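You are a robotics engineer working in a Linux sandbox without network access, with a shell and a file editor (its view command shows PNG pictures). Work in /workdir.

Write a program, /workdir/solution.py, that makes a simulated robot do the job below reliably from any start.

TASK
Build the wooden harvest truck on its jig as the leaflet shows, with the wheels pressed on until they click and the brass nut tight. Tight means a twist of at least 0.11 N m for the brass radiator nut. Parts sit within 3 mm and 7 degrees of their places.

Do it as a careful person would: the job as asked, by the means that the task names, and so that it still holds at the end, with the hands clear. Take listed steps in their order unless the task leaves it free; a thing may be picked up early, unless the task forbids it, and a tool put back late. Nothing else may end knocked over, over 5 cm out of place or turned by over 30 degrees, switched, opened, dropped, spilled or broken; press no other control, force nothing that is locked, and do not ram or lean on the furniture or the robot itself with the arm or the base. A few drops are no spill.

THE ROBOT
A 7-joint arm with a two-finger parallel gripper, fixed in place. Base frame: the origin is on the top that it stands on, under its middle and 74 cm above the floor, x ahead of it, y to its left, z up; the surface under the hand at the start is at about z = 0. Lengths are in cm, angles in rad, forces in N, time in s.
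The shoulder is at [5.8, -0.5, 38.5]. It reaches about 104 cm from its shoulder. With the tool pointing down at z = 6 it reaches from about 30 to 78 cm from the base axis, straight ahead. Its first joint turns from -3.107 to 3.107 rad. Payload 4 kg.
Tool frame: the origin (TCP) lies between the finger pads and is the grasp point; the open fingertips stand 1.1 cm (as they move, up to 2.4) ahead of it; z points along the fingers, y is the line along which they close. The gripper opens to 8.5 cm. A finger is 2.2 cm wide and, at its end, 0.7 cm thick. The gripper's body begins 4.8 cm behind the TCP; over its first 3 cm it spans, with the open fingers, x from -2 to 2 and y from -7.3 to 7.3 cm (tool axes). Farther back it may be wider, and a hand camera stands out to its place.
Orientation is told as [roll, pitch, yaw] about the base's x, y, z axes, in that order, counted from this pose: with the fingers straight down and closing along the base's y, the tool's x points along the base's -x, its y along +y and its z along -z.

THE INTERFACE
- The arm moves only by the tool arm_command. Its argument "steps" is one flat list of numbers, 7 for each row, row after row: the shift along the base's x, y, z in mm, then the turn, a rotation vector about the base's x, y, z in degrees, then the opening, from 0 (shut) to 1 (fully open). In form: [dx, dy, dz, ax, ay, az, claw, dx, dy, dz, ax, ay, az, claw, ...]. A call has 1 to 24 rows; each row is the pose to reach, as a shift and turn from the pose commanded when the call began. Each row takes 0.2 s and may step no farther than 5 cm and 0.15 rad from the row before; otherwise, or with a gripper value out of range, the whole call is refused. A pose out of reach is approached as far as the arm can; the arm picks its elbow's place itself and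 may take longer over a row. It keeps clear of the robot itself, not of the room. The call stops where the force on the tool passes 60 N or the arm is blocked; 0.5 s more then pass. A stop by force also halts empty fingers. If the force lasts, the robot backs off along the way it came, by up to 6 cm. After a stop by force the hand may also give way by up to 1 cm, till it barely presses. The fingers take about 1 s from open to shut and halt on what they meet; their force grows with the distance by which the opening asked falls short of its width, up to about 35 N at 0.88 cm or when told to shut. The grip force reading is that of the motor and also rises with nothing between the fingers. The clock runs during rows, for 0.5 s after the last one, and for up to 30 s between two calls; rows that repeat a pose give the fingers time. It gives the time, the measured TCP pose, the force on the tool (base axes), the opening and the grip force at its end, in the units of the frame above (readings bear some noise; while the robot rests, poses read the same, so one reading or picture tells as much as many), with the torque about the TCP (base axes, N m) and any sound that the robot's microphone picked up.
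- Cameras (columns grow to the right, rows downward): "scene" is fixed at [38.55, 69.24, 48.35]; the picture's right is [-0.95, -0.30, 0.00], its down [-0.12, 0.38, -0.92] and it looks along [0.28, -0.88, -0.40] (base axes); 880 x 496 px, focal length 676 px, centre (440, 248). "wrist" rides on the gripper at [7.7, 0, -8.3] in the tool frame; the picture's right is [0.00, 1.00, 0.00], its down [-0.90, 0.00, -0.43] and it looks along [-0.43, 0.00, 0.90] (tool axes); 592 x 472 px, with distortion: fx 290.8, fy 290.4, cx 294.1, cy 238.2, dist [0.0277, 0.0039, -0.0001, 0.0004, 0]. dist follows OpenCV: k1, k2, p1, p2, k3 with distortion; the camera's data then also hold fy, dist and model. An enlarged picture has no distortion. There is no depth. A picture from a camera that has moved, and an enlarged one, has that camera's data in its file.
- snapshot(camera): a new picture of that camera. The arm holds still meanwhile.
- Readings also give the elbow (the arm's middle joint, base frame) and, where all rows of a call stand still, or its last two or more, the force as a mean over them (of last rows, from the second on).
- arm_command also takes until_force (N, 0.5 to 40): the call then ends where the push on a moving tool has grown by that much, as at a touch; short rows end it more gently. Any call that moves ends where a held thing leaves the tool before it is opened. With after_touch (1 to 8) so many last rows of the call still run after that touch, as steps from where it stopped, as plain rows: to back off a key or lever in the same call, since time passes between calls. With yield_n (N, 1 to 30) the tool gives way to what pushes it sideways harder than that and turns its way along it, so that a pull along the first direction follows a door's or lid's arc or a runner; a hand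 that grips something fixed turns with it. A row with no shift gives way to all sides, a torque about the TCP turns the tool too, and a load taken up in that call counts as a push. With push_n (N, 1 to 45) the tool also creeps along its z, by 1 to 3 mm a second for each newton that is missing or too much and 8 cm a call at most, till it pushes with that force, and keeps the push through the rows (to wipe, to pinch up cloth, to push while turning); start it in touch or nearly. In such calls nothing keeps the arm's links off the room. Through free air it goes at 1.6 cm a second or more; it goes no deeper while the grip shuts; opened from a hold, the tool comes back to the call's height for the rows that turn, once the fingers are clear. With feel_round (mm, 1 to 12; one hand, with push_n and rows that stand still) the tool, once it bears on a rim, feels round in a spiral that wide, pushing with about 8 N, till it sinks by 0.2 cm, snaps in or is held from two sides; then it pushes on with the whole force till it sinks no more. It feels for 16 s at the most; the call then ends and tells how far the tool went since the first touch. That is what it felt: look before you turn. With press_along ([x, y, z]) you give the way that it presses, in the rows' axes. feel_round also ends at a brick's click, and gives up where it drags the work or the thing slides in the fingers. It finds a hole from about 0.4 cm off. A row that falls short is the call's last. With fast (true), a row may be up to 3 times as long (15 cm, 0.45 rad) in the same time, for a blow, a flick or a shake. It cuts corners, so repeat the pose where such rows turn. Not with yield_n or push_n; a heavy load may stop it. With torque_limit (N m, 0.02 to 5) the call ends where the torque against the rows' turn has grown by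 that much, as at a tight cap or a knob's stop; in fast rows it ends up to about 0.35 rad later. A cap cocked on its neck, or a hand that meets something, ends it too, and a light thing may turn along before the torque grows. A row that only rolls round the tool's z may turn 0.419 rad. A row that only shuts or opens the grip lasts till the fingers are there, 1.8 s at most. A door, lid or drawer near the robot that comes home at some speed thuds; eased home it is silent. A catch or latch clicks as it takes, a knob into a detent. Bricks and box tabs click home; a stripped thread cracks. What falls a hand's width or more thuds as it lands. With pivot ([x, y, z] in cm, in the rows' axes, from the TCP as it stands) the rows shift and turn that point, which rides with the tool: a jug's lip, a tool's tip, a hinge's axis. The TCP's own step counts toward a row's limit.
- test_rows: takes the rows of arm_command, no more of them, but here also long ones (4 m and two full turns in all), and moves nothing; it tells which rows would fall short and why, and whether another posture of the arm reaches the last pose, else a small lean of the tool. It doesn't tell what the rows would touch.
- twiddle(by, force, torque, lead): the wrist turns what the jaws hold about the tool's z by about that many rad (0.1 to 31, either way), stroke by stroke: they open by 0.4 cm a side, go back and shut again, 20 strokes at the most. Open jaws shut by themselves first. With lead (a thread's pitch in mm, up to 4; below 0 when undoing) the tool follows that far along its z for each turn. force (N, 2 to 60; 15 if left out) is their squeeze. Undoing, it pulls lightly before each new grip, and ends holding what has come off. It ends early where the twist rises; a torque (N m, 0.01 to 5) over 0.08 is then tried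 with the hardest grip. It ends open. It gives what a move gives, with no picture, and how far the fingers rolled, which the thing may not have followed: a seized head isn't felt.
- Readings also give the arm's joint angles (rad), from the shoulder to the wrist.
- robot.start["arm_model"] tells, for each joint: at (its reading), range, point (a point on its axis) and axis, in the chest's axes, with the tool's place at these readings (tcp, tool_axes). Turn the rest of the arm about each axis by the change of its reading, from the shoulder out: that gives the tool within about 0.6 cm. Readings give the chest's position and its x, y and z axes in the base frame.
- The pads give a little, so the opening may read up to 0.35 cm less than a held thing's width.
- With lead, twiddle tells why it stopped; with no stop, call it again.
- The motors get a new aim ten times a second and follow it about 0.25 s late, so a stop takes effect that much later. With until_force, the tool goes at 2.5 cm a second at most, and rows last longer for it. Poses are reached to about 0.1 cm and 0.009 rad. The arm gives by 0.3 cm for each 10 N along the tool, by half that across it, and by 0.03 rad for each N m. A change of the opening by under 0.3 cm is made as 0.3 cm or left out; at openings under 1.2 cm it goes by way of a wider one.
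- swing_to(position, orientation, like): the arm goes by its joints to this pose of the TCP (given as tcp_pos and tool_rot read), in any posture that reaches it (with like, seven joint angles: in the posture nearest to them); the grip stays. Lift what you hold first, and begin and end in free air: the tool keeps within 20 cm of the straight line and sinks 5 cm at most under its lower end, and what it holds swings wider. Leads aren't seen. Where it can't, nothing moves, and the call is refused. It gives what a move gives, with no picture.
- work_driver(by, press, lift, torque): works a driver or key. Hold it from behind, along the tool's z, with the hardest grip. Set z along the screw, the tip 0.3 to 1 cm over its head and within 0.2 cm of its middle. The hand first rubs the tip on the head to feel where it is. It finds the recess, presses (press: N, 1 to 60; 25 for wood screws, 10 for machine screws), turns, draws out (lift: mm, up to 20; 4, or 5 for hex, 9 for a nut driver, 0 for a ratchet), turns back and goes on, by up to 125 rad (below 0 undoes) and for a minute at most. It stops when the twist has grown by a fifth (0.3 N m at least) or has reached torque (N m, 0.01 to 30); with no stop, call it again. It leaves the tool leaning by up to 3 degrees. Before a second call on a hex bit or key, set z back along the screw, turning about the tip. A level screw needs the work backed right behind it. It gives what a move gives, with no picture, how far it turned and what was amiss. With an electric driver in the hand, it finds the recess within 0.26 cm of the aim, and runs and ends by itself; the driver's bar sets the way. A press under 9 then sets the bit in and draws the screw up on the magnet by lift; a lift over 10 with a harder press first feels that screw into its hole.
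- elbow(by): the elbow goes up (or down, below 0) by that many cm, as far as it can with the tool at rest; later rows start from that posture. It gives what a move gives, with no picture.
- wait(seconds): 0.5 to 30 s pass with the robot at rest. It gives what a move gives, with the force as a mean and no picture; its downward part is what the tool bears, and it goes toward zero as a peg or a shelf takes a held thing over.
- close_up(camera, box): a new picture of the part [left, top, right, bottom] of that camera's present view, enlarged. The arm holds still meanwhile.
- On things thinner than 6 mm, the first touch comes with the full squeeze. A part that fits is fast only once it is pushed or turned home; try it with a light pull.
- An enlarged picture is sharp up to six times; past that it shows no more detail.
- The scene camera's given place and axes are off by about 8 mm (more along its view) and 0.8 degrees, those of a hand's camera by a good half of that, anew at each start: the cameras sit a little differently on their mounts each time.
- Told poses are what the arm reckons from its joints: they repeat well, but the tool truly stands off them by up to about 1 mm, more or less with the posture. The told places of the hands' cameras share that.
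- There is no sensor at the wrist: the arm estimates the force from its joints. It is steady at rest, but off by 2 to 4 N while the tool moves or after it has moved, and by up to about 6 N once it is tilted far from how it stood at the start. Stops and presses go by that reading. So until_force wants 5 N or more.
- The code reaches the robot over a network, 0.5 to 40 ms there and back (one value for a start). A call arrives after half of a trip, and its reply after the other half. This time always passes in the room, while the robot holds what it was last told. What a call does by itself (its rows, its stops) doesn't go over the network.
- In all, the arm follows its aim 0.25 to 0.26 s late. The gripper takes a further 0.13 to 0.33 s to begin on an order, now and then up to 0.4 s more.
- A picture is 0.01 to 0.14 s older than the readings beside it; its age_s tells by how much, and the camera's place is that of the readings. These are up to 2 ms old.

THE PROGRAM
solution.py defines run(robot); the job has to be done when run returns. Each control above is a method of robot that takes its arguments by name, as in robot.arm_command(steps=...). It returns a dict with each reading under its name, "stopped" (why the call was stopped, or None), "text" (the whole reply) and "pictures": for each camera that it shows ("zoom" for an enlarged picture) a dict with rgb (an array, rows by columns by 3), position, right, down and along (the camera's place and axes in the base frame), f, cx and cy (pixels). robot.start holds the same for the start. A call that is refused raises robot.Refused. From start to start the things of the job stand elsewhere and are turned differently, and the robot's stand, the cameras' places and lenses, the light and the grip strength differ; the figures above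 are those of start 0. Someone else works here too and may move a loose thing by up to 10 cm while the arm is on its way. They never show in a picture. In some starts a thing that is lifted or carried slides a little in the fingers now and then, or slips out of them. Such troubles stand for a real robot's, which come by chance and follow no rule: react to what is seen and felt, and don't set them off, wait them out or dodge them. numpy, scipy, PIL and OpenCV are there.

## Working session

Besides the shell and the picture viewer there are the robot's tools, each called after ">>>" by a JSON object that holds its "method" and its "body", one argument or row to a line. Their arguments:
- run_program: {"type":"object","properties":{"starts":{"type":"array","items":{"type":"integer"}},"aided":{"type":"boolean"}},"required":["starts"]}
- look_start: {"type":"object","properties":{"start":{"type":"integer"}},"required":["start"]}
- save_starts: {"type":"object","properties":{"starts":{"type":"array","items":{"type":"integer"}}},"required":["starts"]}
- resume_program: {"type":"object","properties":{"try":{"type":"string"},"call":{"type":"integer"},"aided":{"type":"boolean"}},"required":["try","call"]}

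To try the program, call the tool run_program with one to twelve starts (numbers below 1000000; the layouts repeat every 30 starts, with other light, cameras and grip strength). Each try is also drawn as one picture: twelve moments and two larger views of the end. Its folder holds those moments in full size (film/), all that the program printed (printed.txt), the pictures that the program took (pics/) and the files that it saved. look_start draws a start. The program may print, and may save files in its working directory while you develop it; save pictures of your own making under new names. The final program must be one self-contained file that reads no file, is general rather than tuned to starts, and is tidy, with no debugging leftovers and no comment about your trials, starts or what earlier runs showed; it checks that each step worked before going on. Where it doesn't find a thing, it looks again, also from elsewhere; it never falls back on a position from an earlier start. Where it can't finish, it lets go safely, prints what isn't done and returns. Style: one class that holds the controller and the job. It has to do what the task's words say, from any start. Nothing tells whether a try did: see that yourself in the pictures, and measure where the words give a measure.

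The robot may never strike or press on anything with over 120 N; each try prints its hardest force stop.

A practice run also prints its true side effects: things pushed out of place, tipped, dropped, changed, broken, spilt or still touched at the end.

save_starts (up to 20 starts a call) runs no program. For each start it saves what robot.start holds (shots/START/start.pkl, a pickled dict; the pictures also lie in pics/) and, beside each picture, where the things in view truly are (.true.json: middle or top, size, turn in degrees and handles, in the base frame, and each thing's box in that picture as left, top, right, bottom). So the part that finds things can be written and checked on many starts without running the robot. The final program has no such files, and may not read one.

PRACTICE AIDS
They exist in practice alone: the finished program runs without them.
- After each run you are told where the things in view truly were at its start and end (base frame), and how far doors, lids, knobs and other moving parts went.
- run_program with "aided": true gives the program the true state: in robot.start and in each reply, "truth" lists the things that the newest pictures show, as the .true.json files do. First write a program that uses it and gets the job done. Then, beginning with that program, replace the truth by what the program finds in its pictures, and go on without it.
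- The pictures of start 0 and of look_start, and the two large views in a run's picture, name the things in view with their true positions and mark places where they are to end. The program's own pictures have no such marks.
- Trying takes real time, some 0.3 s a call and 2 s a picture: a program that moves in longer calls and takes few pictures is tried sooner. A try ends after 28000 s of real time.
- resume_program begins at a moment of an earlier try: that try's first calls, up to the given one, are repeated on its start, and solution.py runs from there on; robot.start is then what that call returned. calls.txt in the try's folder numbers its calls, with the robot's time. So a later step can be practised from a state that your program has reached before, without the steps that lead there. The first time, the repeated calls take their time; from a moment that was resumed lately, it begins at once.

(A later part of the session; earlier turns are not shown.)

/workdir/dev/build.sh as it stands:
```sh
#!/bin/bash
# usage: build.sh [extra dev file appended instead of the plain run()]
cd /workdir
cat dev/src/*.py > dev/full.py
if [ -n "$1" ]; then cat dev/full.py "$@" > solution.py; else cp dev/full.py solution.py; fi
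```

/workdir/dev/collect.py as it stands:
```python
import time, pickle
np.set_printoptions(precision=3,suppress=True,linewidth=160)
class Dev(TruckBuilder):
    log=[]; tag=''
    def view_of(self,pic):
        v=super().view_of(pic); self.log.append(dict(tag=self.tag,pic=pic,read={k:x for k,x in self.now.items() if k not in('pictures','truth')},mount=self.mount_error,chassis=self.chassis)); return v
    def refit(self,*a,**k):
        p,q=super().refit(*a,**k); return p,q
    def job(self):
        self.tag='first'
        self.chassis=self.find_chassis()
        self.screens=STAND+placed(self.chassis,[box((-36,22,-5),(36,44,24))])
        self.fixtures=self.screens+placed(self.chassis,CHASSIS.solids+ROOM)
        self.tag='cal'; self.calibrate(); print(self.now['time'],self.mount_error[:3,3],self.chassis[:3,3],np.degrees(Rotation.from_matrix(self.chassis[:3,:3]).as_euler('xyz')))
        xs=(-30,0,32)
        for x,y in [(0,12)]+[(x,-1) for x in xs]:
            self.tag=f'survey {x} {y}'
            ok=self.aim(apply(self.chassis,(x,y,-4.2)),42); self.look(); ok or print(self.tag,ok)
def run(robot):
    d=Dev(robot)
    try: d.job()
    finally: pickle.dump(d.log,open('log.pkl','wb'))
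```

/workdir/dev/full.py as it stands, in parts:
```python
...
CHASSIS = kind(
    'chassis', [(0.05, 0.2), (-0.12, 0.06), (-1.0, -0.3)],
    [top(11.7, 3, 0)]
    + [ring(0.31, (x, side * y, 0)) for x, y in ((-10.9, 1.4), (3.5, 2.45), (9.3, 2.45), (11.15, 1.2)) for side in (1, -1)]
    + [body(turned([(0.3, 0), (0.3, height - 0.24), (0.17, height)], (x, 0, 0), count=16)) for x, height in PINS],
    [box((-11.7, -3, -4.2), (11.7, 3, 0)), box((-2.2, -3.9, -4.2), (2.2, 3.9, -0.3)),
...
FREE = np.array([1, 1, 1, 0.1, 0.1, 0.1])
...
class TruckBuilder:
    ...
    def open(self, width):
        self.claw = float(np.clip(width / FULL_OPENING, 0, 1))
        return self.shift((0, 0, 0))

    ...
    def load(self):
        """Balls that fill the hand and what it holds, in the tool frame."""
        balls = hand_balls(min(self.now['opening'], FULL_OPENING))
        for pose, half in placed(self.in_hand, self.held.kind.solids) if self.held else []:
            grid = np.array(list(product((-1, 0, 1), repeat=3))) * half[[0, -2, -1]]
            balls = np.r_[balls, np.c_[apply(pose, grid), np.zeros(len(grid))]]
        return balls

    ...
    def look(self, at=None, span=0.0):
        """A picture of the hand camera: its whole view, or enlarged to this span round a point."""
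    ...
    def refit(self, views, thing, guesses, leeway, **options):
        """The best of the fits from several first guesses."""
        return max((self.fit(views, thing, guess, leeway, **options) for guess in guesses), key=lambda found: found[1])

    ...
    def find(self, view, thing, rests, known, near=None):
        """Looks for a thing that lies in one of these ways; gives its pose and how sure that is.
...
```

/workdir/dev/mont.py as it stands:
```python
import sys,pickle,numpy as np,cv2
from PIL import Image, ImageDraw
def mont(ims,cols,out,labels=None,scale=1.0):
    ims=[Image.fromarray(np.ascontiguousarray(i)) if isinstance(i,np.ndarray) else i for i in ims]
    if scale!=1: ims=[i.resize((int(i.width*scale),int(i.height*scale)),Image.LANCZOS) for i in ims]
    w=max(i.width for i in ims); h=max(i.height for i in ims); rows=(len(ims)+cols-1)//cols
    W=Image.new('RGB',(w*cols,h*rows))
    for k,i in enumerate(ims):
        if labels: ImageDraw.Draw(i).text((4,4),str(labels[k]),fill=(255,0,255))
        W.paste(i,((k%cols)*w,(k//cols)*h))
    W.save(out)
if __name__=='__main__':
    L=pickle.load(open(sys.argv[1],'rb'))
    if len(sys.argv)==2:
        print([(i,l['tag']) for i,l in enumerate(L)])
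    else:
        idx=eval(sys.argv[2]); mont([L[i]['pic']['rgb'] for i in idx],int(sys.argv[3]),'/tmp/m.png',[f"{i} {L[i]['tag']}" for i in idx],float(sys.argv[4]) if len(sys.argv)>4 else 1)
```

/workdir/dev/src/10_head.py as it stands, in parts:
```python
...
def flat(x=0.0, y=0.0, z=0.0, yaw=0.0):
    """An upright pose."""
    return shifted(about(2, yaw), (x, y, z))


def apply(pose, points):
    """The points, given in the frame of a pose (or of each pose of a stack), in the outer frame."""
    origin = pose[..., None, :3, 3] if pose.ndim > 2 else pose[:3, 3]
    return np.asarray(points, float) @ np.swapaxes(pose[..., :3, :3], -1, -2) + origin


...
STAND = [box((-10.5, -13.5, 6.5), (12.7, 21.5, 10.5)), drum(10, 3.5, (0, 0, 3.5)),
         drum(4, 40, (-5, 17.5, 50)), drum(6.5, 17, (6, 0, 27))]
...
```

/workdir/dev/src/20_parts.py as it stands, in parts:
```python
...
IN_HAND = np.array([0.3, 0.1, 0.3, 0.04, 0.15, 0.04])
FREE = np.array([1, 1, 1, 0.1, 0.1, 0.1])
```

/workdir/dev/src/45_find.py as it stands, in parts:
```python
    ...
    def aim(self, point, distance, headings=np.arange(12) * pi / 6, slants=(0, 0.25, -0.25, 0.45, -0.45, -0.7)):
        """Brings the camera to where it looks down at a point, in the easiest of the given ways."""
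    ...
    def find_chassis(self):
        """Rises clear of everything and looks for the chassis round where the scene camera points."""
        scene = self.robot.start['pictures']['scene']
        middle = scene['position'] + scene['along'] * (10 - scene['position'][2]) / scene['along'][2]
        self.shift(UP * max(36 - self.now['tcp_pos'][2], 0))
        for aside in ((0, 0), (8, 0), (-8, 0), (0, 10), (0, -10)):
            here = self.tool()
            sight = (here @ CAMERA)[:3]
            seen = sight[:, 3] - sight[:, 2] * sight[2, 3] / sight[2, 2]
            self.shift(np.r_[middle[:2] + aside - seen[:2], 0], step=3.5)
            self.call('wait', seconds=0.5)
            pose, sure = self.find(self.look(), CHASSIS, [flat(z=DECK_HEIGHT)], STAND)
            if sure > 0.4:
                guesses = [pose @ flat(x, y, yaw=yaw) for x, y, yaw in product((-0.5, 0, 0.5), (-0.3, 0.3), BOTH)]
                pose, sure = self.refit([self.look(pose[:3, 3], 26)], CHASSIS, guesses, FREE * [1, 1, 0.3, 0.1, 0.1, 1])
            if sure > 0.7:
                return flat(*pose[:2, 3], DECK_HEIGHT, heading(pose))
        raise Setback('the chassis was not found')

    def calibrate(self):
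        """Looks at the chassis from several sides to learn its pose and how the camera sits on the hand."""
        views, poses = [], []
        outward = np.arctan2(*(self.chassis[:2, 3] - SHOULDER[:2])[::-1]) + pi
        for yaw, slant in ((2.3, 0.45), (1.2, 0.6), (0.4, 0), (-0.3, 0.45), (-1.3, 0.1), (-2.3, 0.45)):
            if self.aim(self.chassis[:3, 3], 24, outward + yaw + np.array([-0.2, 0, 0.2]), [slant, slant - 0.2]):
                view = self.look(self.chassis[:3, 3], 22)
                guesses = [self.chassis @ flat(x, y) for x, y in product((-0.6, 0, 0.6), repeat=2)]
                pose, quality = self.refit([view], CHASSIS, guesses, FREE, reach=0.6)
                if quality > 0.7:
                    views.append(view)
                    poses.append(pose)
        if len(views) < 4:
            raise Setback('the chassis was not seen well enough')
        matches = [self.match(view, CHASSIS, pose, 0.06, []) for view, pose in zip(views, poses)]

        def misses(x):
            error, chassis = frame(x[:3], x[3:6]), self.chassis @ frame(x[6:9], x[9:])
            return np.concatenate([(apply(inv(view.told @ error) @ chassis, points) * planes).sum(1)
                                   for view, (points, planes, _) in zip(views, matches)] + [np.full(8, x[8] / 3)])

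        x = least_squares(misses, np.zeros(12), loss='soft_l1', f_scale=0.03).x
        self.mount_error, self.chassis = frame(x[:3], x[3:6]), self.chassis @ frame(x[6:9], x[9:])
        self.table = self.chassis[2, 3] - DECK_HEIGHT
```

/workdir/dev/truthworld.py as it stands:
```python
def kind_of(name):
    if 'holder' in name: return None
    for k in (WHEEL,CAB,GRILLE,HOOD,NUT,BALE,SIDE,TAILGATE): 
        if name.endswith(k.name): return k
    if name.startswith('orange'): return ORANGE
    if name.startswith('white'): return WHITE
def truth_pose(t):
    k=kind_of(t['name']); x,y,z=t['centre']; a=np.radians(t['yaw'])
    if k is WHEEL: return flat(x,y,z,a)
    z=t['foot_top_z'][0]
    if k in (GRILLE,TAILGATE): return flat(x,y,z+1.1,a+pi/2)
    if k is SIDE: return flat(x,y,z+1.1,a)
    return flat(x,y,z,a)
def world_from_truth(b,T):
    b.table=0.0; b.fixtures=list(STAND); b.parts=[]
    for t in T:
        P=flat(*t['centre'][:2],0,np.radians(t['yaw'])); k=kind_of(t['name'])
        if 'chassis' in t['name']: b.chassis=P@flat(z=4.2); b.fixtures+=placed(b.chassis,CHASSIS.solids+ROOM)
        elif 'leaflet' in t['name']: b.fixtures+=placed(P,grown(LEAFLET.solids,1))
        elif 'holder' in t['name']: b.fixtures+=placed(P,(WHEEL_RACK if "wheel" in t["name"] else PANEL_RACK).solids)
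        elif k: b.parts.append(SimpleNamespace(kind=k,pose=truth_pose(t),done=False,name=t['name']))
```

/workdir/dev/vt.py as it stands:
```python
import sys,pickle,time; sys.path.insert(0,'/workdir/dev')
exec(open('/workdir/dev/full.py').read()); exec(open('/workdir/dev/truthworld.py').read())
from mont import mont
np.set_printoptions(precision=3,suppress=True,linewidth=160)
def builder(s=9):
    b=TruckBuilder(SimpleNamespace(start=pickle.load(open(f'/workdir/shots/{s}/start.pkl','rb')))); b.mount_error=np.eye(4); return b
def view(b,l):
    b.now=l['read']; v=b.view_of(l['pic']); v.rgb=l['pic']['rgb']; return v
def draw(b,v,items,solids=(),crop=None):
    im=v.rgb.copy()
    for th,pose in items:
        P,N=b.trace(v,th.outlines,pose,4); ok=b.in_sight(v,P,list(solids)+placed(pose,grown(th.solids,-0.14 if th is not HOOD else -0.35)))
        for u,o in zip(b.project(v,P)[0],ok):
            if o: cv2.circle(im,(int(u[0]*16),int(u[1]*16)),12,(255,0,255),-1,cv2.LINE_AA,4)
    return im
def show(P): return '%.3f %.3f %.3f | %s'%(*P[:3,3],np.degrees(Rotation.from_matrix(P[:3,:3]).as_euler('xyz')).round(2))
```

>>> {"method": "run_program", "body": {
  "starts": [31,32,34,35,37,40,42,47],
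  "aided": true
}}

```text
start 31: the program ran to its end; ended at 68 s after 35 calls; force stops 0; side effects: none; picture: runs/008_start31/film.png
truly, at the start (base frame, cm): teal truck hood middle [76.8, -34.9, 1.7], turned -42.0 degrees; teal truck cab middle [72.8, -23.2, 3.3], turned 113.0 degrees; slatted truck side middle [38.0, 15.8, 2.7], turned 137.0 degrees; slatted truck side middle [35.4, 13.1, 2.7], turned 137.0 degrees; cream truck tailgate middle [40.6, 18.6, 2.6], turned -133.0 degrees; silver truck grille middle [43.2, 21.4, 2.9], turned -133.0 degrees; little hay bale middle [64.6, -0.1, 0.8], turned 24.0 degrees; orange wooden pumpkin middle [33.5, 28.4, 2.0], turned 70.0 degrees; white wooden pumpkin middle [54.2, 9.6, 2.0], turned 127.0 degrees; wooden truck wheel middle [71.7, -9.1, 3.3], turned 141.0 degrees; wooden truck wheel middle [69.2, -12.3, 3.3], turned 141.0 degrees; wooden truck wheel middle [66.7, -15.4, 3.3], turned 141.0 degrees; wooden truck wheel middle [64.2, -18.5, 3.3], turned 141.0 degrees; brass radiator nut middle [45.4, -9.9, 0.9], turned -65.0 degrees; wooden truck chassis middle [50.3, -3.6, 5.6], turned 135.0 degrees; truck leaflet middle [31.8, -29.5, 13.3], turned 126.0 degrees
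truly, at the end (base frame, cm): teal truck hood middle [76.8, -34.9, 1.7], turned -42.0 degrees; teal truck cab middle [72.8, -23.2, 3.3], turned 113.0 degrees; slatted truck side middle [38.0, 15.8, 2.7], turned 137.0 degrees; slatted truck side middle [35.4, 13.1, 2.7], turned 137.0 degrees; cream truck tailgate middle [40.6, 18.6, 2.6], turned -133.0 degrees; silver truck grille middle [43.2, 21.4, 2.9], turned -133.0 degrees; little hay bale middle [64.6, -0.1, 0.8], turned 24.0 degrees; orange wooden pumpkin middle [33.5, 28.4, 2.0], turned 70.0 degrees; white wooden pumpkin middle [54.2, 9.6, 2.0], turned 127.0 degrees; wooden truck wheel middle [71.7, -9.1, 3.3], turned 141.0 degrees; wooden truck wheel middle [69.2, -12.3, 3.3], turned 141.0 degrees; wooden truck wheel middle [66.7, -15.4, 3.3], turned 141.0 degrees; wooden truck wheel middle [64.2, -18.5, 3.3], turned 141.0 degrees; brass radiator nut middle [45.4, -9.9, 0.9], turned -65.0 degrees; rail holder middle [39.3, 17.2, 0.9], turned 137.0 degrees; wooden truck chassis middle [50.3, -3.6, 5.6], turned 135.0 degrees
52.5 [-0.279 -0.214 -0.369] [50.241 -3.597  4.226] [  0.17   -0.045 135.309]

start 32: the program ran to its end; ended at 68 s after 35 calls; force stops 0; side effects: none; picture: runs/008_start32/film.png
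truly, at the start (base frame, cm): teal truck hood middle [95.1, -18.7, 1.7], turned -28.0 degrees; teal truck cab middle [78.8, -4.6, 3.3], turned 154.0 degrees; slatted truck side middle [24.8, -19.4, 2.7], turned -153.0 degrees; slatted truck side middle [26.5, -22.8, 2.7], turned -153.0 degrees; cream truck tailgate middle [23.1, -16.0, 2.6], turned -63.0 degrees; silver truck grille middle [21.4, -12.6, 2.9], turned -63.0 degrees; little hay bale middle [51.4, -23.7, 0.8], turned -175.0 degrees; orange wooden pumpkin middle [55.6, -1.4, 2.0], turned -61.0 degrees; white wooden pumpkin middle [17.9, -3.2, 2.0], turned 72.0 degrees; wooden truck wheel middle [69.5, -15.6, 3.3], turned -153.0 degrees; wooden truck wheel middle [71.3, -19.2, 3.3], turned -153.0 degrees; wooden truck wheel middle [73.1, -22.7, 3.3], turned -153.0 degrees; wooden truck wheel middle [74.9, -26.3, 3.3], turned -153.0 degrees; brass radiator nut middle [85.4, 3.3, 0.9], turned 47.0 degrees; rail holder middle [24.0, -17.7, 0.9], turned -153.0 degrees; truck leaflet middle [63.1, -42.5, 13.3], turned -178.0 degrees
truly, at the end (base frame, cm): teal truck hood middle [95.1, -18.7, 1.7], turned -28.0 degrees; teal truck cab middle [78.8, -4.6, 3.3], turned 154.0 degrees; slatted truck side middle [24.8, -19.4, 2.7], turned -153.0 degrees; slatted truck side middle [26.5, -22.8, 2.7], turned -153.0 degrees; cream truck tailgate middle [23.1, -16.0, 2.6], turned -63.0 degrees; silver truck grille middle [21.4, -12.6, 2.9], turned -63.0 degrees; little hay bale middle [51.4, -23.7, 0.8], turned -175.0 degrees; orange wooden pumpkin middle [55.6, -1.4, 2.0], turned -61.0 degrees; white wooden pumpkin middle [17.9, -3.2, 2.0], turned 72.0 degrees; wooden truck wheel middle [69.5, -15.6, 3.3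], turned -153.0 degrees; wooden truck wheel middle [71.3, -19.2, 3.3], turned -153.0 degrees; wooden truck wheel middle [73.1, -22.7, 3.3], turned -153.0 degrees; wooden truck wheel middle [74.9, -26.3, 3.3], turned -153.0 degrees; brass radiator nut middle [85.4, 3.3, 0.9], turned 47.0 degrees; rail holder middle [24.0, -17.7, 0.9], turned -153.0 degrees; wooden truck chassis middle [53.1, -12.0, 5.6], turned 180.0 degrees
49.0 [ 0.16   0.286 -0.299] [ 52.993 -12.044   4.309] [   0.088   -0.127 -179.014]

start 34: the program ran to its end; ended at 69 s after 35 calls; force stops 0; side effects: none; picture: runs/008_start34/film.png
truly, at the start (base frame, cm): teal truck hood middle [83.0, -26.1, 1.7], turned 11.0 degrees; teal truck cab middle [91.4, -6.2, 3.3], turned 167.0 degrees; slatted truck side middle [31.5, -13.0, 2.7], turned -171.0 degrees; slatted truck side middle [32.1, -16.7, 2.7], turned -171.0 degrees; cream truck tailgate middle [30.9, -9.2, 2.6], turned -81.0 degrees; silver truck grille middle [30.3, -5.5, 2.9], turned -81.0 degrees; little hay bale middle [51.4, -25.3, 0.8], turned -65.0 degrees; orange wooden pumpkin middle [19.8, -11.4, 2.0], turned 46.0 degrees; white wooden pumpkin middle [7.1, -17.5, 2.0], turned -62.0 degrees; wooden truck wheel middle [75.9, 4.3, 3.3], turned -169.0 degrees; wooden truck wheel middle [76.6, 0.4, 3.3], turned -169.0 degrees; wooden truck wheel middle [77.4, -3.6, 3.3], turned -169.0 degrees; wooden truck wheel middle [78.1, -7.5, 3.3], turned -169.0 degrees; brass radiator nut middle [85.1, 3.0, 0.9], turned 146.0 degrees; truck leaflet middle [64.9, -43.2, 13.3], turned 177.0 degrees; wooden truck chassis middle [53.1, -12.0, 5.6], turned 180.0 degrees
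truly, at the end (base frame, cm): teal truck hood middle [83.0, -26.1, 1.7], turned 11.0 degrees; teal truck cab middle [91.4, -6.2, 3.3], turned 167.0 degrees; slatted truck side middle [31.5, -13.0, 2.7], turned -171.0 degrees; slatted truck side middle [32.1, -16.7, 2.7], turned -171.0 degrees; cream truck tailgate middle [30.9, -9.2, 2.6], turned -81.0 degrees; silver truck grille middle [30.3, -5.5, 2.9], turned -81.0 degrees; little hay bale middle [51.4, -25.3, 0.8], turned -65.0 degrees; orange wooden pumpkin middle [19.8, -11.4, 2.0], turned 46.0 degrees; white wooden pumpkin middle [7.1, -17.5, 2.0], turned -62.0 degrees; wooden truck wheel middle [75.9, 4.3, 3.3], turned -169.0 degrees; wooden truck wheel middle [76.6, 0.4, 3.3], turned -169.0 degrees; wooden truck wheel middle [77.4, -3.6, 3.3], turned -169.0 degrees; wooden truck wheel middle [78.1, -7.5, 3.3], turned -169.0 degrees; brass radiator nut middle [85.1, 3.0, 0.9], turned 146.0 degrees; rail holder middle [31.2, -11.1, 0.9], turned -171.0 degrees; wooden truck chassis middle [53.1, -12.0, 5.6], turned 180.0 degrees
50.2 [-0.031 -0.08  -0.3  ] [ 53.079 -12.01    4.189] [  0.048  -0.028 179.879]

start 35: the program crashed; ended at 49 s after 23 calls; force stops 0; side effects: none; picture: runs/008_start35/film.png
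truly, at the start (base frame, cm): teal truck hood middle [60.8, -29.2, 1.7], turned -7.0 degrees; teal truck cab middle [74.3, -31.2, 3.3], turned 140.0 degrees; slatted truck side middle [40.9, 10.9, 2.7], turned 142.0 degrees; slatted truck side middle [38.5, 7.9, 2.7], turned 142.0 degrees; cream truck tailgate middle [43.2, 13.9, 2.6], turned -128.0 degrees; silver truck grille middle [45.5, 16.9, 2.9], turned -128.0 degrees; little hay bale middle [58.8, 8.9, 0.8], turned -82.0 degrees; orange wooden pumpkin middle [35.5, -8.7, 2.0], turned 41.0 degrees; white wooden pumpkin middle [32.3, 4.4, 2.0], turned 167.0 degrees; wooden truck wheel middle [83.6, -12.6, 3.3], turned 138.0 degrees; wooden truck wheel middle [80.9, -15.5, 3.3], turned 138.0 degrees; wooden truck wheel middle [78.3, -18.5, 3.3], turned 138.0 degrees; wooden truck wheel middle [75.6, -21.5, 3.3], turned 138.0 degrees; brass radiator nut middle [48.5, -10.9, 0.9], turned 115.0 degrees; truck leaflet middle [34.5, -32.0, 13.3], turned 131.0 degrees; wooden truck chassis middle [57.3, -10.7, 5.6], turned 135.0 degrees
truly, at the end (base frame, cm): teal truck hood middle [60.8, -29.2, 1.7], turned -7.0 degrees; teal truck cab middle [74.3, -31.2, 3.3], turned 140.0 degrees; slatted truck side middle [40.9, 10.9, 2.7], turned 142.0 degrees; slatted truck side middle [38.5, 7.9, 2.7], turned 142.0 degrees; cream truck tailgate middle [43.2, 13.9, 2.6], turned -128.0 degrees; silver truck grille middle [45.5, 16.9, 2.9], turned -128.0 degrees; little hay bale middle [58.8, 8.9, 0.8], turned -82.0 degrees; orange wooden pumpkin middle [35.5, -8.7, 2.0], turned 41.0 degrees; white wooden pumpkin middle [32.3, 4.4, 2.0], turned 167.0 degrees; wooden truck wheel middle [83.6, -12.6, 3.3], turned 138.0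 degrees; wooden truck wheel middle [80.9, -15.5, 3.3], turned 138.0 degrees; wooden truck wheel middle [78.3, -18.5, 3.3], turned 138.0 degrees; wooden truck wheel middle [75.6, -21.5, 3.3], turned 138.0 degrees; brass radiator nut middle [48.5, -10.9, 0.9], turned 115.0 degrees; wooden truck chassis middle [57.3, -10.7, 5.6], turned 135.0 degrees; wheel holder middle [79.7, -17.1, 0.7], turned 138.0 degrees
Traceback (most recent call last):
  File "solution.py", line 831, in run
    try: d.job()
         ~~~~~^^
  File "solution.py", line 824, in job
    self.tag='cal'; self.calibrate(); print(self.now['time'],self.mount_error[:3,3],self.chassis[:3,3],np.degrees(Rotation.from_matrix(self.chassis[:3,:3]).as_euler('xyz')))
                    ~~~~~~~~~~~~~~^^
  File "solution.py", line 760, in calibrate
    raise Setback('the chassis was not seen well enough')
<run_path>.Setback: the chassis was not seen well enough

start 37: the program ran to its end; ended at 47 s after 35 calls; force stops 0; side effects: none; picture: runs/008_start37/film.png
truly, at the start (base frame, cm): teal truck hood middle [42.5, 34.6, 1.7], turned -121.0 degrees; teal truck cab middle [35.6, 21.1, 3.3], turned 123.0 degrees; slatted truck side middle [35.2, 77.4, 2.7], turned 94.0 degrees; slatted truck side middle [31.4, 77.1, 2.7], turned 94.0 degrees; cream truck tailgate middle [39.0, 77.7, 2.6], turned -176.0 degrees; silver truck grille middle [42.8, 77.9, 2.9], turned -176.0 degrees; little hay bale middle [46.1, 65.4, 0.8], turned -179.0 degrees; orange wooden pumpkin middle [49.8, 59.0, 2.0], turned 17.0 degrees; white wooden pumpkin middle [23.6, 58.6, 2.0], turned 27.0 degrees; wooden truck wheel middle [34.3, 31.8, 3.3], turned 82.0 degrees; wooden truck wheel middle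 [30.3, 32.3, 3.3], turned 82.0 degrees; wooden truck wheel middle [26.3, 32.9, 3.3], turned 82.0 degrees; wooden truck wheel middle [22.4, 33.4, 3.3], turned 82.0 degrees; brass radiator nut middle [42.1, 10.4, 0.9], turned -173.0 degrees; wooden truck chassis middle [33.0, 51.9, 5.6], turned 90.0 degrees; wheel holder middle [28.3, 32.5, 0.7], turned 82.0 degrees
truly, at the end (base frame, cm): teal truck hood middle [42.5, 34.6, 1.7], turned -121.0 degrees; teal truck cab middle [35.6, 21.1, 3.3], turned 123.0 degrees; slatted truck side middle [35.2, 77.4, 2.7], turned 94.0 degrees; slatted truck side middle [31.4, 77.1, 2.7], turned 94.0 degrees; cream truck tailgate middle [39.0, 77.7, 2.6], turned -176.0 degrees; silver truck grille middle [42.8, 77.9, 2.9], turned -176.0 degrees; little hay bale middle [46.1, 65.4, 0.8], turned -179.0 degrees; orange wooden pumpkin middle [49.8, 59.0, 2.0], turned 17.0 degrees; white wooden pumpkin middle [23.6, 58.6, 2.0], turned 27.0 degrees; wooden truck wheel middle [34.3, 31.8, 3.3], turned 82.0 degrees; wooden truck wheel middle [30.3, 32.3, 3.3], turned 82.0 degrees; wooden truck wheel middle [26.3, 32.9, 3.3], turned 82.0 degrees; wooden truck wheel middle [22.4, 33.4, 3.3], turned 82.0 degrees; brass radiator nut middle [42.1, 10.4, 0.9], turned -173.0 degrees; rail holder middle [37.1, 77.5, 0.9], turned 94.0 degrees; wooden truck chassis middle [33.0, 51.9, 5.6], turned 90.0 degrees
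32.8 [ 0.362  0.004 -0.122] [32.952 51.993  4.174] [ 0.153 -0.13  89.404]

start 40: the program ran to its end; ended at 51 s after 35 calls; force stops 0; side effects: none; picture: runs/008_start40/film.png
truly, at the start (base frame, cm): teal truck hood middle [79.9, 13.2, 1.7], turned 85.0 degrees; teal truck cab middle [82.3, 45.6, 3.3], turned 165.0 degrees; slatted truck side middle [19.7, 39.5, 2.7], turned 171.0 degrees; slatted truck side middle [19.1, 35.8, 2.7], turned 171.0 degrees; cream truck tailgate middle [20.3, 43.3, 2.6], turned -99.0 degrees; silver truck grille middle [20.9, 47.0, 2.9], turned -99.0 degrees; little hay bale middle [54.8, 23.6, 0.8], turned 125.0 degrees; orange wooden pumpkin middle [47.9, 46.1, 2.0], turned 78.0 degrees; white wooden pumpkin middle [0.8, 30.6, 2.0], turned -23.0 degrees; wooden truck wheel middle [69.8, 42.2, 3.3], turned 167.0 degrees; wooden truck wheel middle [68.9, 38.3, 3.3], turned 167.0 degrees; wooden truck wheel middle [68.0, 34.4, 3.3], turned 167.0 degrees; wooden truck wheel middle [67.1, 30.5, 3.3], turned 167.0 degrees; brass radiator nut middle [44.8, 21.7, 0.9], turned -162.0 degrees; rail holder middle [20.0, 41.4, 0.9], turned 171.0 degrees; wooden truck chassis middle [48.1, 33.0, 5.6], turned 180.0 degrees
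truly, at the end (base frame, cm): teal truck hood middle [79.9, 13.2, 1.7], turned 85.0 degrees; teal truck cab middle [82.3, 45.6, 3.3], turned 165.0 degrees; slatted truck side middle [19.7, 39.5, 2.7], turned 171.0 degrees; slatted truck side middle [19.1, 35.8, 2.7], turned 171.0 degrees; cream truck tailgate middle [20.3, 43.3, 2.6], turned -99.0 degrees; silver truck grille middle [20.9, 47.0, 2.9], turned -99.0 degrees; little hay bale middle [54.8, 23.6, 0.8], turned 125.0 degrees; orange wooden pumpkin middle [47.9, 46.1, 2.0], turned 78.0 degrees; white wooden pumpkin middle [0.8, 30.6, 2.0], turned -23.0 degrees; wooden truck wheel middle [69.8, 42.2, 3.3], turned 167.0 degrees; wooden truck wheel middle [68.9, 38.3, 3.3], turned 167.0 degrees; wooden truck wheel middle [68.0, 34.4, 3.3], turned 167.0 degrees; wooden truck wheel middle [67.1, 30.5, 3.3], turned 167.0 degrees; brass radiator nut middle [44.8, 21.7, 0.9], turned -162.0 degrees; rail holder middle [20.0, 41.4, 0.9], turned 171.0 degrees; wooden truck chassis middle [48.1, 33.0, 5.6], turned 180.0 degrees
34.8 [-0.24   0.01   0.057] [48.121 32.983  4.207] [   0.084    0.018 -179.319]

start 42: the program ran to its end; ended at 54 s after 35 calls; force stops 0; side effects: none; picture: runs/008_start42/film.png
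truly, at the start (base frame, cm): teal truck hood middle [39.7, -6.6, 1.7], turned -51.0 degrees; teal truck cab middle [27.7, -3.8, 3.3], turned 12.0 degrees; slatted truck side middle [72.6, 38.7, 2.7], turned 43.0 degrees; slatted truck side middle [70.0, 41.5, 2.7], turned 43.0 degrees; cream truck tailgate middle [75.2, 35.9, 2.6], turned 133.0 degrees; silver truck grille middle [77.7, 33.1, 2.9], turned 133.0 degrees; little hay bale middle [49.7, 28.5, 0.8], turned -65.0 degrees; orange wooden pumpkin middle [81.7, 53.0, 2.0], turned 121.0 degrees; white wooden pumpkin middle [54.2, 44.6, 2.0], turned -163.0 degrees; wooden truck wheel middle [37.8, 4.0, 3.3], turned 47.0 degrees; wooden truck wheel middle [34.9, 6.7, 3.3], turned 47.0 degrees; wooden truck wheel middle [32.0, 9.5, 3.3], turned 47.0 degrees; wooden truck wheel middle [29.1, 12.2, 3.3], turned 47.0 degrees; brass radiator nut middle [42.0, 23.1, 0.9], turned -145.0 degrees; wooden truck chassis middle [53.0, 20.4, 5.6], turned 45.0 degrees; wheel holder middle [33.3, 8.0, 0.7], turned 47.0 degrees
truly, at the end (base frame, cm): teal truck hood middle [39.7, -6.6, 1.7], turned -51.0 degrees; teal truck cab middle [27.7, -3.8, 3.3], turned 12.0 degrees; slatted truck side middle [72.6, 38.7, 2.7], turned 43.0 degrees; slatted truck side middle [70.0, 41.5, 2.7], turned 43.0 degrees; cream truck tailgate middle [75.2, 35.9, 2.6], turned 133.0 degrees; silver truck grille middle [77.7, 33.1, 2.9], turned 133.0 degrees; little hay bale middle [49.7, 28.5, 0.8], turned -65.0 degrees; orange wooden pumpkin middle [81.7, 53.0, 2.0], turned 121.0 degrees; white wooden pumpkin middle [54.2, 44.6, 2.0], turned -163.0 degrees; wooden truck wheel middle [37.8, 4.0, 3.3], turned 47.0 degrees; wooden truck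 wheel middle [34.9, 6.7, 3.3], turned 47.0 degrees; wooden truck wheel middle [32.0, 9.5, 3.3], turned 47.0 degrees; wooden truck wheel middle [29.1, 12.2, 3.3], turned 47.0 degrees; brass radiator nut middle [42.0, 23.1, 0.9], turned -145.0 degrees; rail holder middle [73.9, 37.3, 0.9], turned 43.0 degrees; wooden truck chassis middle [53.0, 20.4, 5.6], turned 45.0 degrees
37.7 [-0.148 -0.071  0.46 ] [52.976 20.468  4.141] [ 0.171  0.021 45.718]

start 47: the program ran to its end; ended at 55 s after 38 calls; force stops 0; side effects: none; picture: runs/008_start47/film.png
truly, at the start (base frame, cm): teal truck hood middle [57.4, 68.8, 1.7], turned 29.0 degrees; teal truck cab middle [43.5, 77.4, 3.3], turned -135.0 degrees; slatted truck side middle [2.5, 34.6, 2.7], turned -161.0 degrees; slatted truck side middle [3.7, 31.0, 2.7], turned -161.0 degrees; cream truck tailgate middle [1.2, 38.2, 2.6], turned -71.0 degrees; silver truck grille middle [0.0, 41.8, 2.9], turned -71.0 degrees; little hay bale middle [15.0, 57.3, 0.8], turned -117.0 degrees; orange wooden pumpkin middle [-12.1, 30.1, 2.0], turned -147.0 degrees; white wooden pumpkin middle [12.1, 25.6, 2.0], turned 103.0 degrees; wooden truck wheel middle [40.2, 57.9, 3.3], turned -107.0 degrees; wooden truck wheel middle [44.0, 56.7, 3.3], turned -107.0 degrees; wooden truck wheel middle [47.8, 55.5, 3.3], turned -107.0 degrees; wooden truck wheel middle [51.7, 54.4, 3.3], turned -107.0 degrees; brass radiator nut middle [36.7, 67.6, 0.9], turned 117.0 degrees; truck leaflet middle [44.7, 23.2, 13.3], turned -135.0 degrees; wooden truck chassis middle [24.8, 50.3, 5.6], turned -135.0 degrees
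truly, at the end (base frame, cm): teal truck hood middle [57.4, 68.8, 1.7], turned 29.0 degrees; teal truck cab middle [43.5, 77.4, 3.3], turned -135.0 degrees; slatted truck side middle [2.5, 34.6, 2.7], turned -161.0 degrees; slatted truck side middle [3.7, 31.0, 2.7], turned -161.0 degrees; cream truck tailgate middle [1.2, 38.2, 2.6], turned -71.0 degrees; silver truck grille middle [0.0, 41.8, 2.9], turned -71.0 degrees; little hay bale middle [15.0, 57.3, 0.8], turned -117.0 degrees; orange wooden pumpkin middle [-12.1, 30.1, 2.0], turned -147.0 degrees; white wooden pumpkin middle [12.1, 25.6, 2.0], turned 103.0 degrees; wooden truck wheel middle [40.2, 57.9, 3.3], turned -107.0 degrees; wooden truck wheel middle [44.0, 56.7, 3.3], turned -107.0 degrees; wooden truck wheel middle [47.8, 55.5, 3.3], turned -107.0 degrees; wooden truck wheel middle [51.7, 54.4, 3.3], turned -107.0 degrees; brass radiator nut middle [36.7, 67.6, 0.9], turned 117.0 degrees; rail holder middle [1.8, 36.4, 0.9], turned -161.0 degrees; wooden truck chassis middle [24.8, 50.3, 5.6], turned -135.0 degrees
37.9 [ 0.064 -0.204 -0.023] [24.795 50.299  4.211] [  -0.337   -0.032 -135.368]
```

```bash
cd /workdir; python3 dev/mont.py runs/008_start35/log.pkl; python3 dev/mont.py runs/008_start35/log.pkl "range(len(L))" 4 0.6
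```

```text
[(0, 'first'), (1, 'first'), (2, 'cal'), (3, 'cal'), (4, 'cal'), (5, 'cal'), (6, 'cal'), (7, 'cal')]
```

View /tmp/m.png

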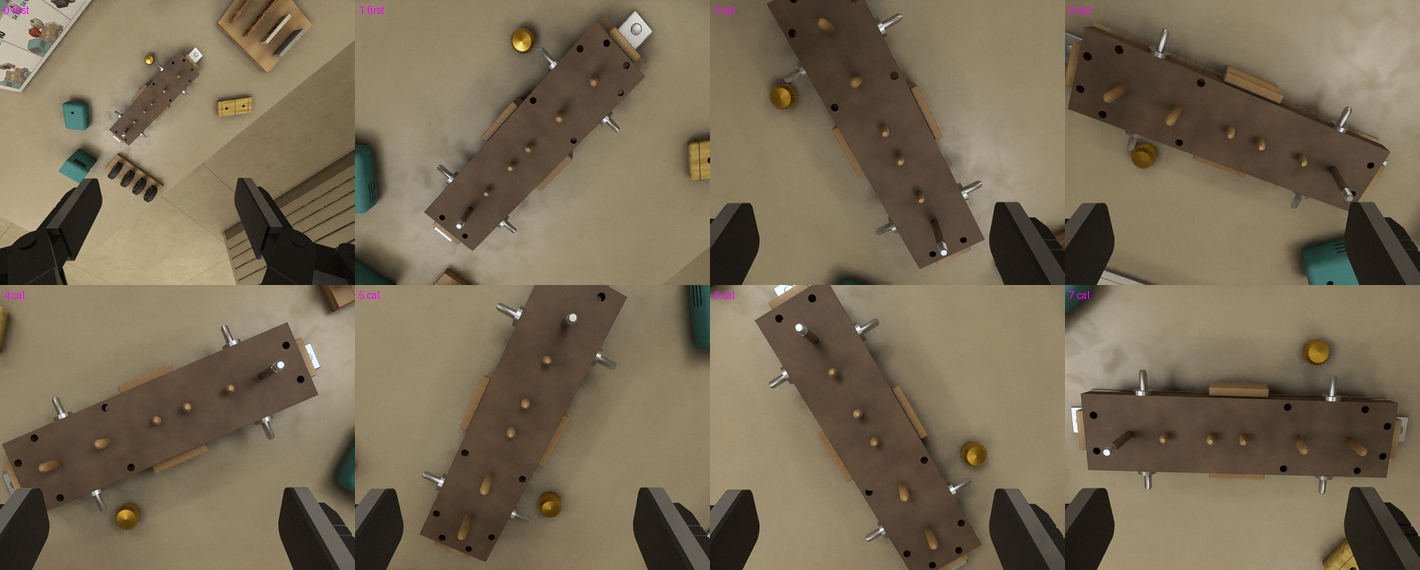

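```bash
cd /workdir; cat > /tmp/t1.py <<'E'
exec(open('/workdir/dev/vt.py').read())
L=pickle.load(open(f'runs/008_start35/log.pkl','rb')); b=builder(5)
v=view(b,L[0]); p,s=b.find(v,CHASSIS,[flat(z=4.2)],STAND); print(show(p),s)
for l in L[1:]:
    v=view(b,l); C=L[2]['chassis']
    p,q=b.refit([v],CHASSIS,[C@flat(x,y) for x,y in product((-.6,0,.6),repeat=2)],FREE,reach=.6); print(show(C),'->',show(p),q)
    p,q=b.refit([v],CHASSIS,[C@flat(x,y,yaw=pi) for x,y in product((-.6,0,.6),repeat=2)],FREE,reach=.6); print('      ',show(p),q)
E
python3 /tmp/t1.py
```

```text
56.567 -10.993 4.205 | [ -0.04  -0.02 134.99] 0.49090911540146853
57.047 -11.473 4.200 | [  0.     0.   134.93] -> 57.046 -11.473 4.603 | [  0.5    0.45 134.93] 0.9589371980676329
       57.041 -11.466 4.581 | [ -0.6   -0.63 -45.09] 0.6308068459657702
57.047 -11.473 4.200 | [  0.     0.   134.93] -> 56.708 -10.707 4.701 | [  0.45  -0.34 135.05] 0.9923469387755102
       56.756 -10.747 4.635 | [ -2.19   0.42 -44.96] 0.6658476658476659
57.047 -11.473 4.200 | [  0.     0.   134.93] -> 56.932 -10.435 4.291 | [  3.17  -0.33 135.03] 0.69593147751606
       57.044 -10.624 4.105 | [ -4.78   0.48 -45.01] 0.6030368763557483
57.047 -11.473 4.200 | [  0.     0.   134.93] -> 57.270 -10.204 4.616 | [ -4.77  -1.34 135.35] 0.7403846153846154
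       57.178 -10.106 4.680 | [  2.13   0.53 -44.78] 0.6487119437939111
57.047 -11.473 4.200 | [  0.     0.   134.93] -> 57.342 -10.623 4.589 | [ -0.56  -1.08 134.96] 0.334916864608076
       57.357 -10.651 4.575 | [  1.16   1.33 -45.34] 0.2559241706161137
57.047 -11.473 4.200 | [  0.     0.   134.93] -> 57.564 -11.011 4.701 | [ -1.18   0.2  135.15] 0.38009049773755654
       57.540 -10.883 4.753 | [  0.11  -1.36 -44.66] 0.29213483146067415
57.047 -11.473 4.200 | [  0.     0.   134.93] -> 57.671 -11.228 4.681 | [  0.38   0.41 135.09] 0.9935483870967742
       57.628 -11.188 4.689 | [ -0.55  -0.91 -45.01] 0.6602150537634408
```

```bash
cd /workdir; python3 - <<'E'
p='dev/src/45_find.py'; s=open(p).read()
a=s.index("        for yaw, slant in ((2.3, 0.45)"); b=s.index("        if len(views) < 4:")
s=s[:a]+"""        for x, yaw, slant in ((-8, 2.3, 0.45), (8, 1.2, 0.6), (-8, 0.4, 0), (8, -0.3, 0.45), (-8, -1.3, 0.1), (8, -2.3, 0.45)):
            spot = apply(self.chassis, (x, 0, 0))
            if self.aim(spot, 22, outward + yaw + np.array([-0.2, 0, 0.2]), [slant, slant - 0.2]):
                view = self.look(apply(self.chassis, (x / 2, 0, 0)), 20)
                guesses = [self.chassis @ flat(x, y) for x, y in product(np.linspace(-1.4, 1.4, 5), repeat=2)]
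                pose, quality = self.refit([view], CHASSIS, guesses, LEVEL, reach=0.6)
                if quality > 0.8:
                    views.append(view)
                    poses.append(pose)
"""+s[b:]
s=s.replace("FREE * [1, 1, 0.3, 0.1, 0.1, 1])\n            if sure > 0.7:","LEVEL)\n            if sure > 0.8:")
open(p,'w').write(s)
p='dev/src/20_parts.py'; s=open(p).read()
s=s.replace("FREE = np.array([1, 1, 1, 0.1, 0.1, 0.1])","LEVEL = np.array([1, 1, 0.5, 0.01, 0.01, 0.1])\nFREE = np.array([1, 1, 1, 0.1, 0.1, 0.1])")
open(p,'w').write(s)
E
dev/build.sh dev/collect.py
cat > /tmp/t1.py <<'E'
exec(open('/workdir/dev/vt.py').read())
L=pickle.load(open(f'runs/008_start35/log.pkl','rb')); b=builder(5)
for l in L[1:]:
    v=view(b,l); C=L[2]['chassis']; t=time.time()
    p,q=b.refit([v],CHASSIS,[C@flat(x,y) for x,y in product(np.linspace(-1.4,1.4,5),repeat=2)],LEVEL,reach=.6); print(show(C),'->',show(p),q,time.time()-t)
E
python3 /tmp/t1.py
python3 - <<'E'
import pickle,sys
sys.path.insert(0,'/workdir/dev')
from mont import mont
ims=[];lab=[]
for s in (31,32,34,37,40,42,47):
    L=pickle.load(open(f'/workdir/runs/008_start{s}/log.pkl','rb'))
    for l in L[-4:]: ims.append(l['pic']['rgb']); lab.append(f"{s} {l['tag']}")
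mont(ims,4,'/tmp/m.png',lab,0.6)
E
```

```text
57.047 -11.473 4.200 | [  0.     0.   134.93] -> 57.046 -11.473 4.613 | [  0.35   0.39 134.93] 0.9589371980676329 0.47249603271484375
57.047 -11.473 4.200 | [  0.     0.   134.93] -> 56.707 -10.706 4.701 | [  0.36  -0.32 135.06] 0.9974424552429667 0.4824028015136719
57.047 -11.473 4.200 | [  0.     0.   134.93] -> 56.861 -10.200 4.672 | [  0.12  -0.44 135.  ] 0.9978991596638656 0.5007967948913574
57.047 -11.473 4.200 | [  0.     0.   134.93] -> 57.163 -10.070 4.695 | [ -0.06  -0.4  135.2 ] 0.9951690821256038 0.4733908176422119
57.047 -11.473 4.200 | [  0.     0.   134.93] -> 57.689 -10.147 4.687 | [ -0.19  -0.01 135.08] 0.9854014598540146 0.4510617256164551
57.047 -11.473 4.200 | [  0.     0.   134.93] -> 57.969 -10.607 4.695 | [ -0.17   0.23 135.14] 0.9841269841269841 0.4491407871246338
57.047 -11.473 4.200 | [  0.     0.   134.93] -> 57.672 -11.229 4.679 | [  0.31   0.39 135.09] 0.9849462365591398 0.47833943367004395
```

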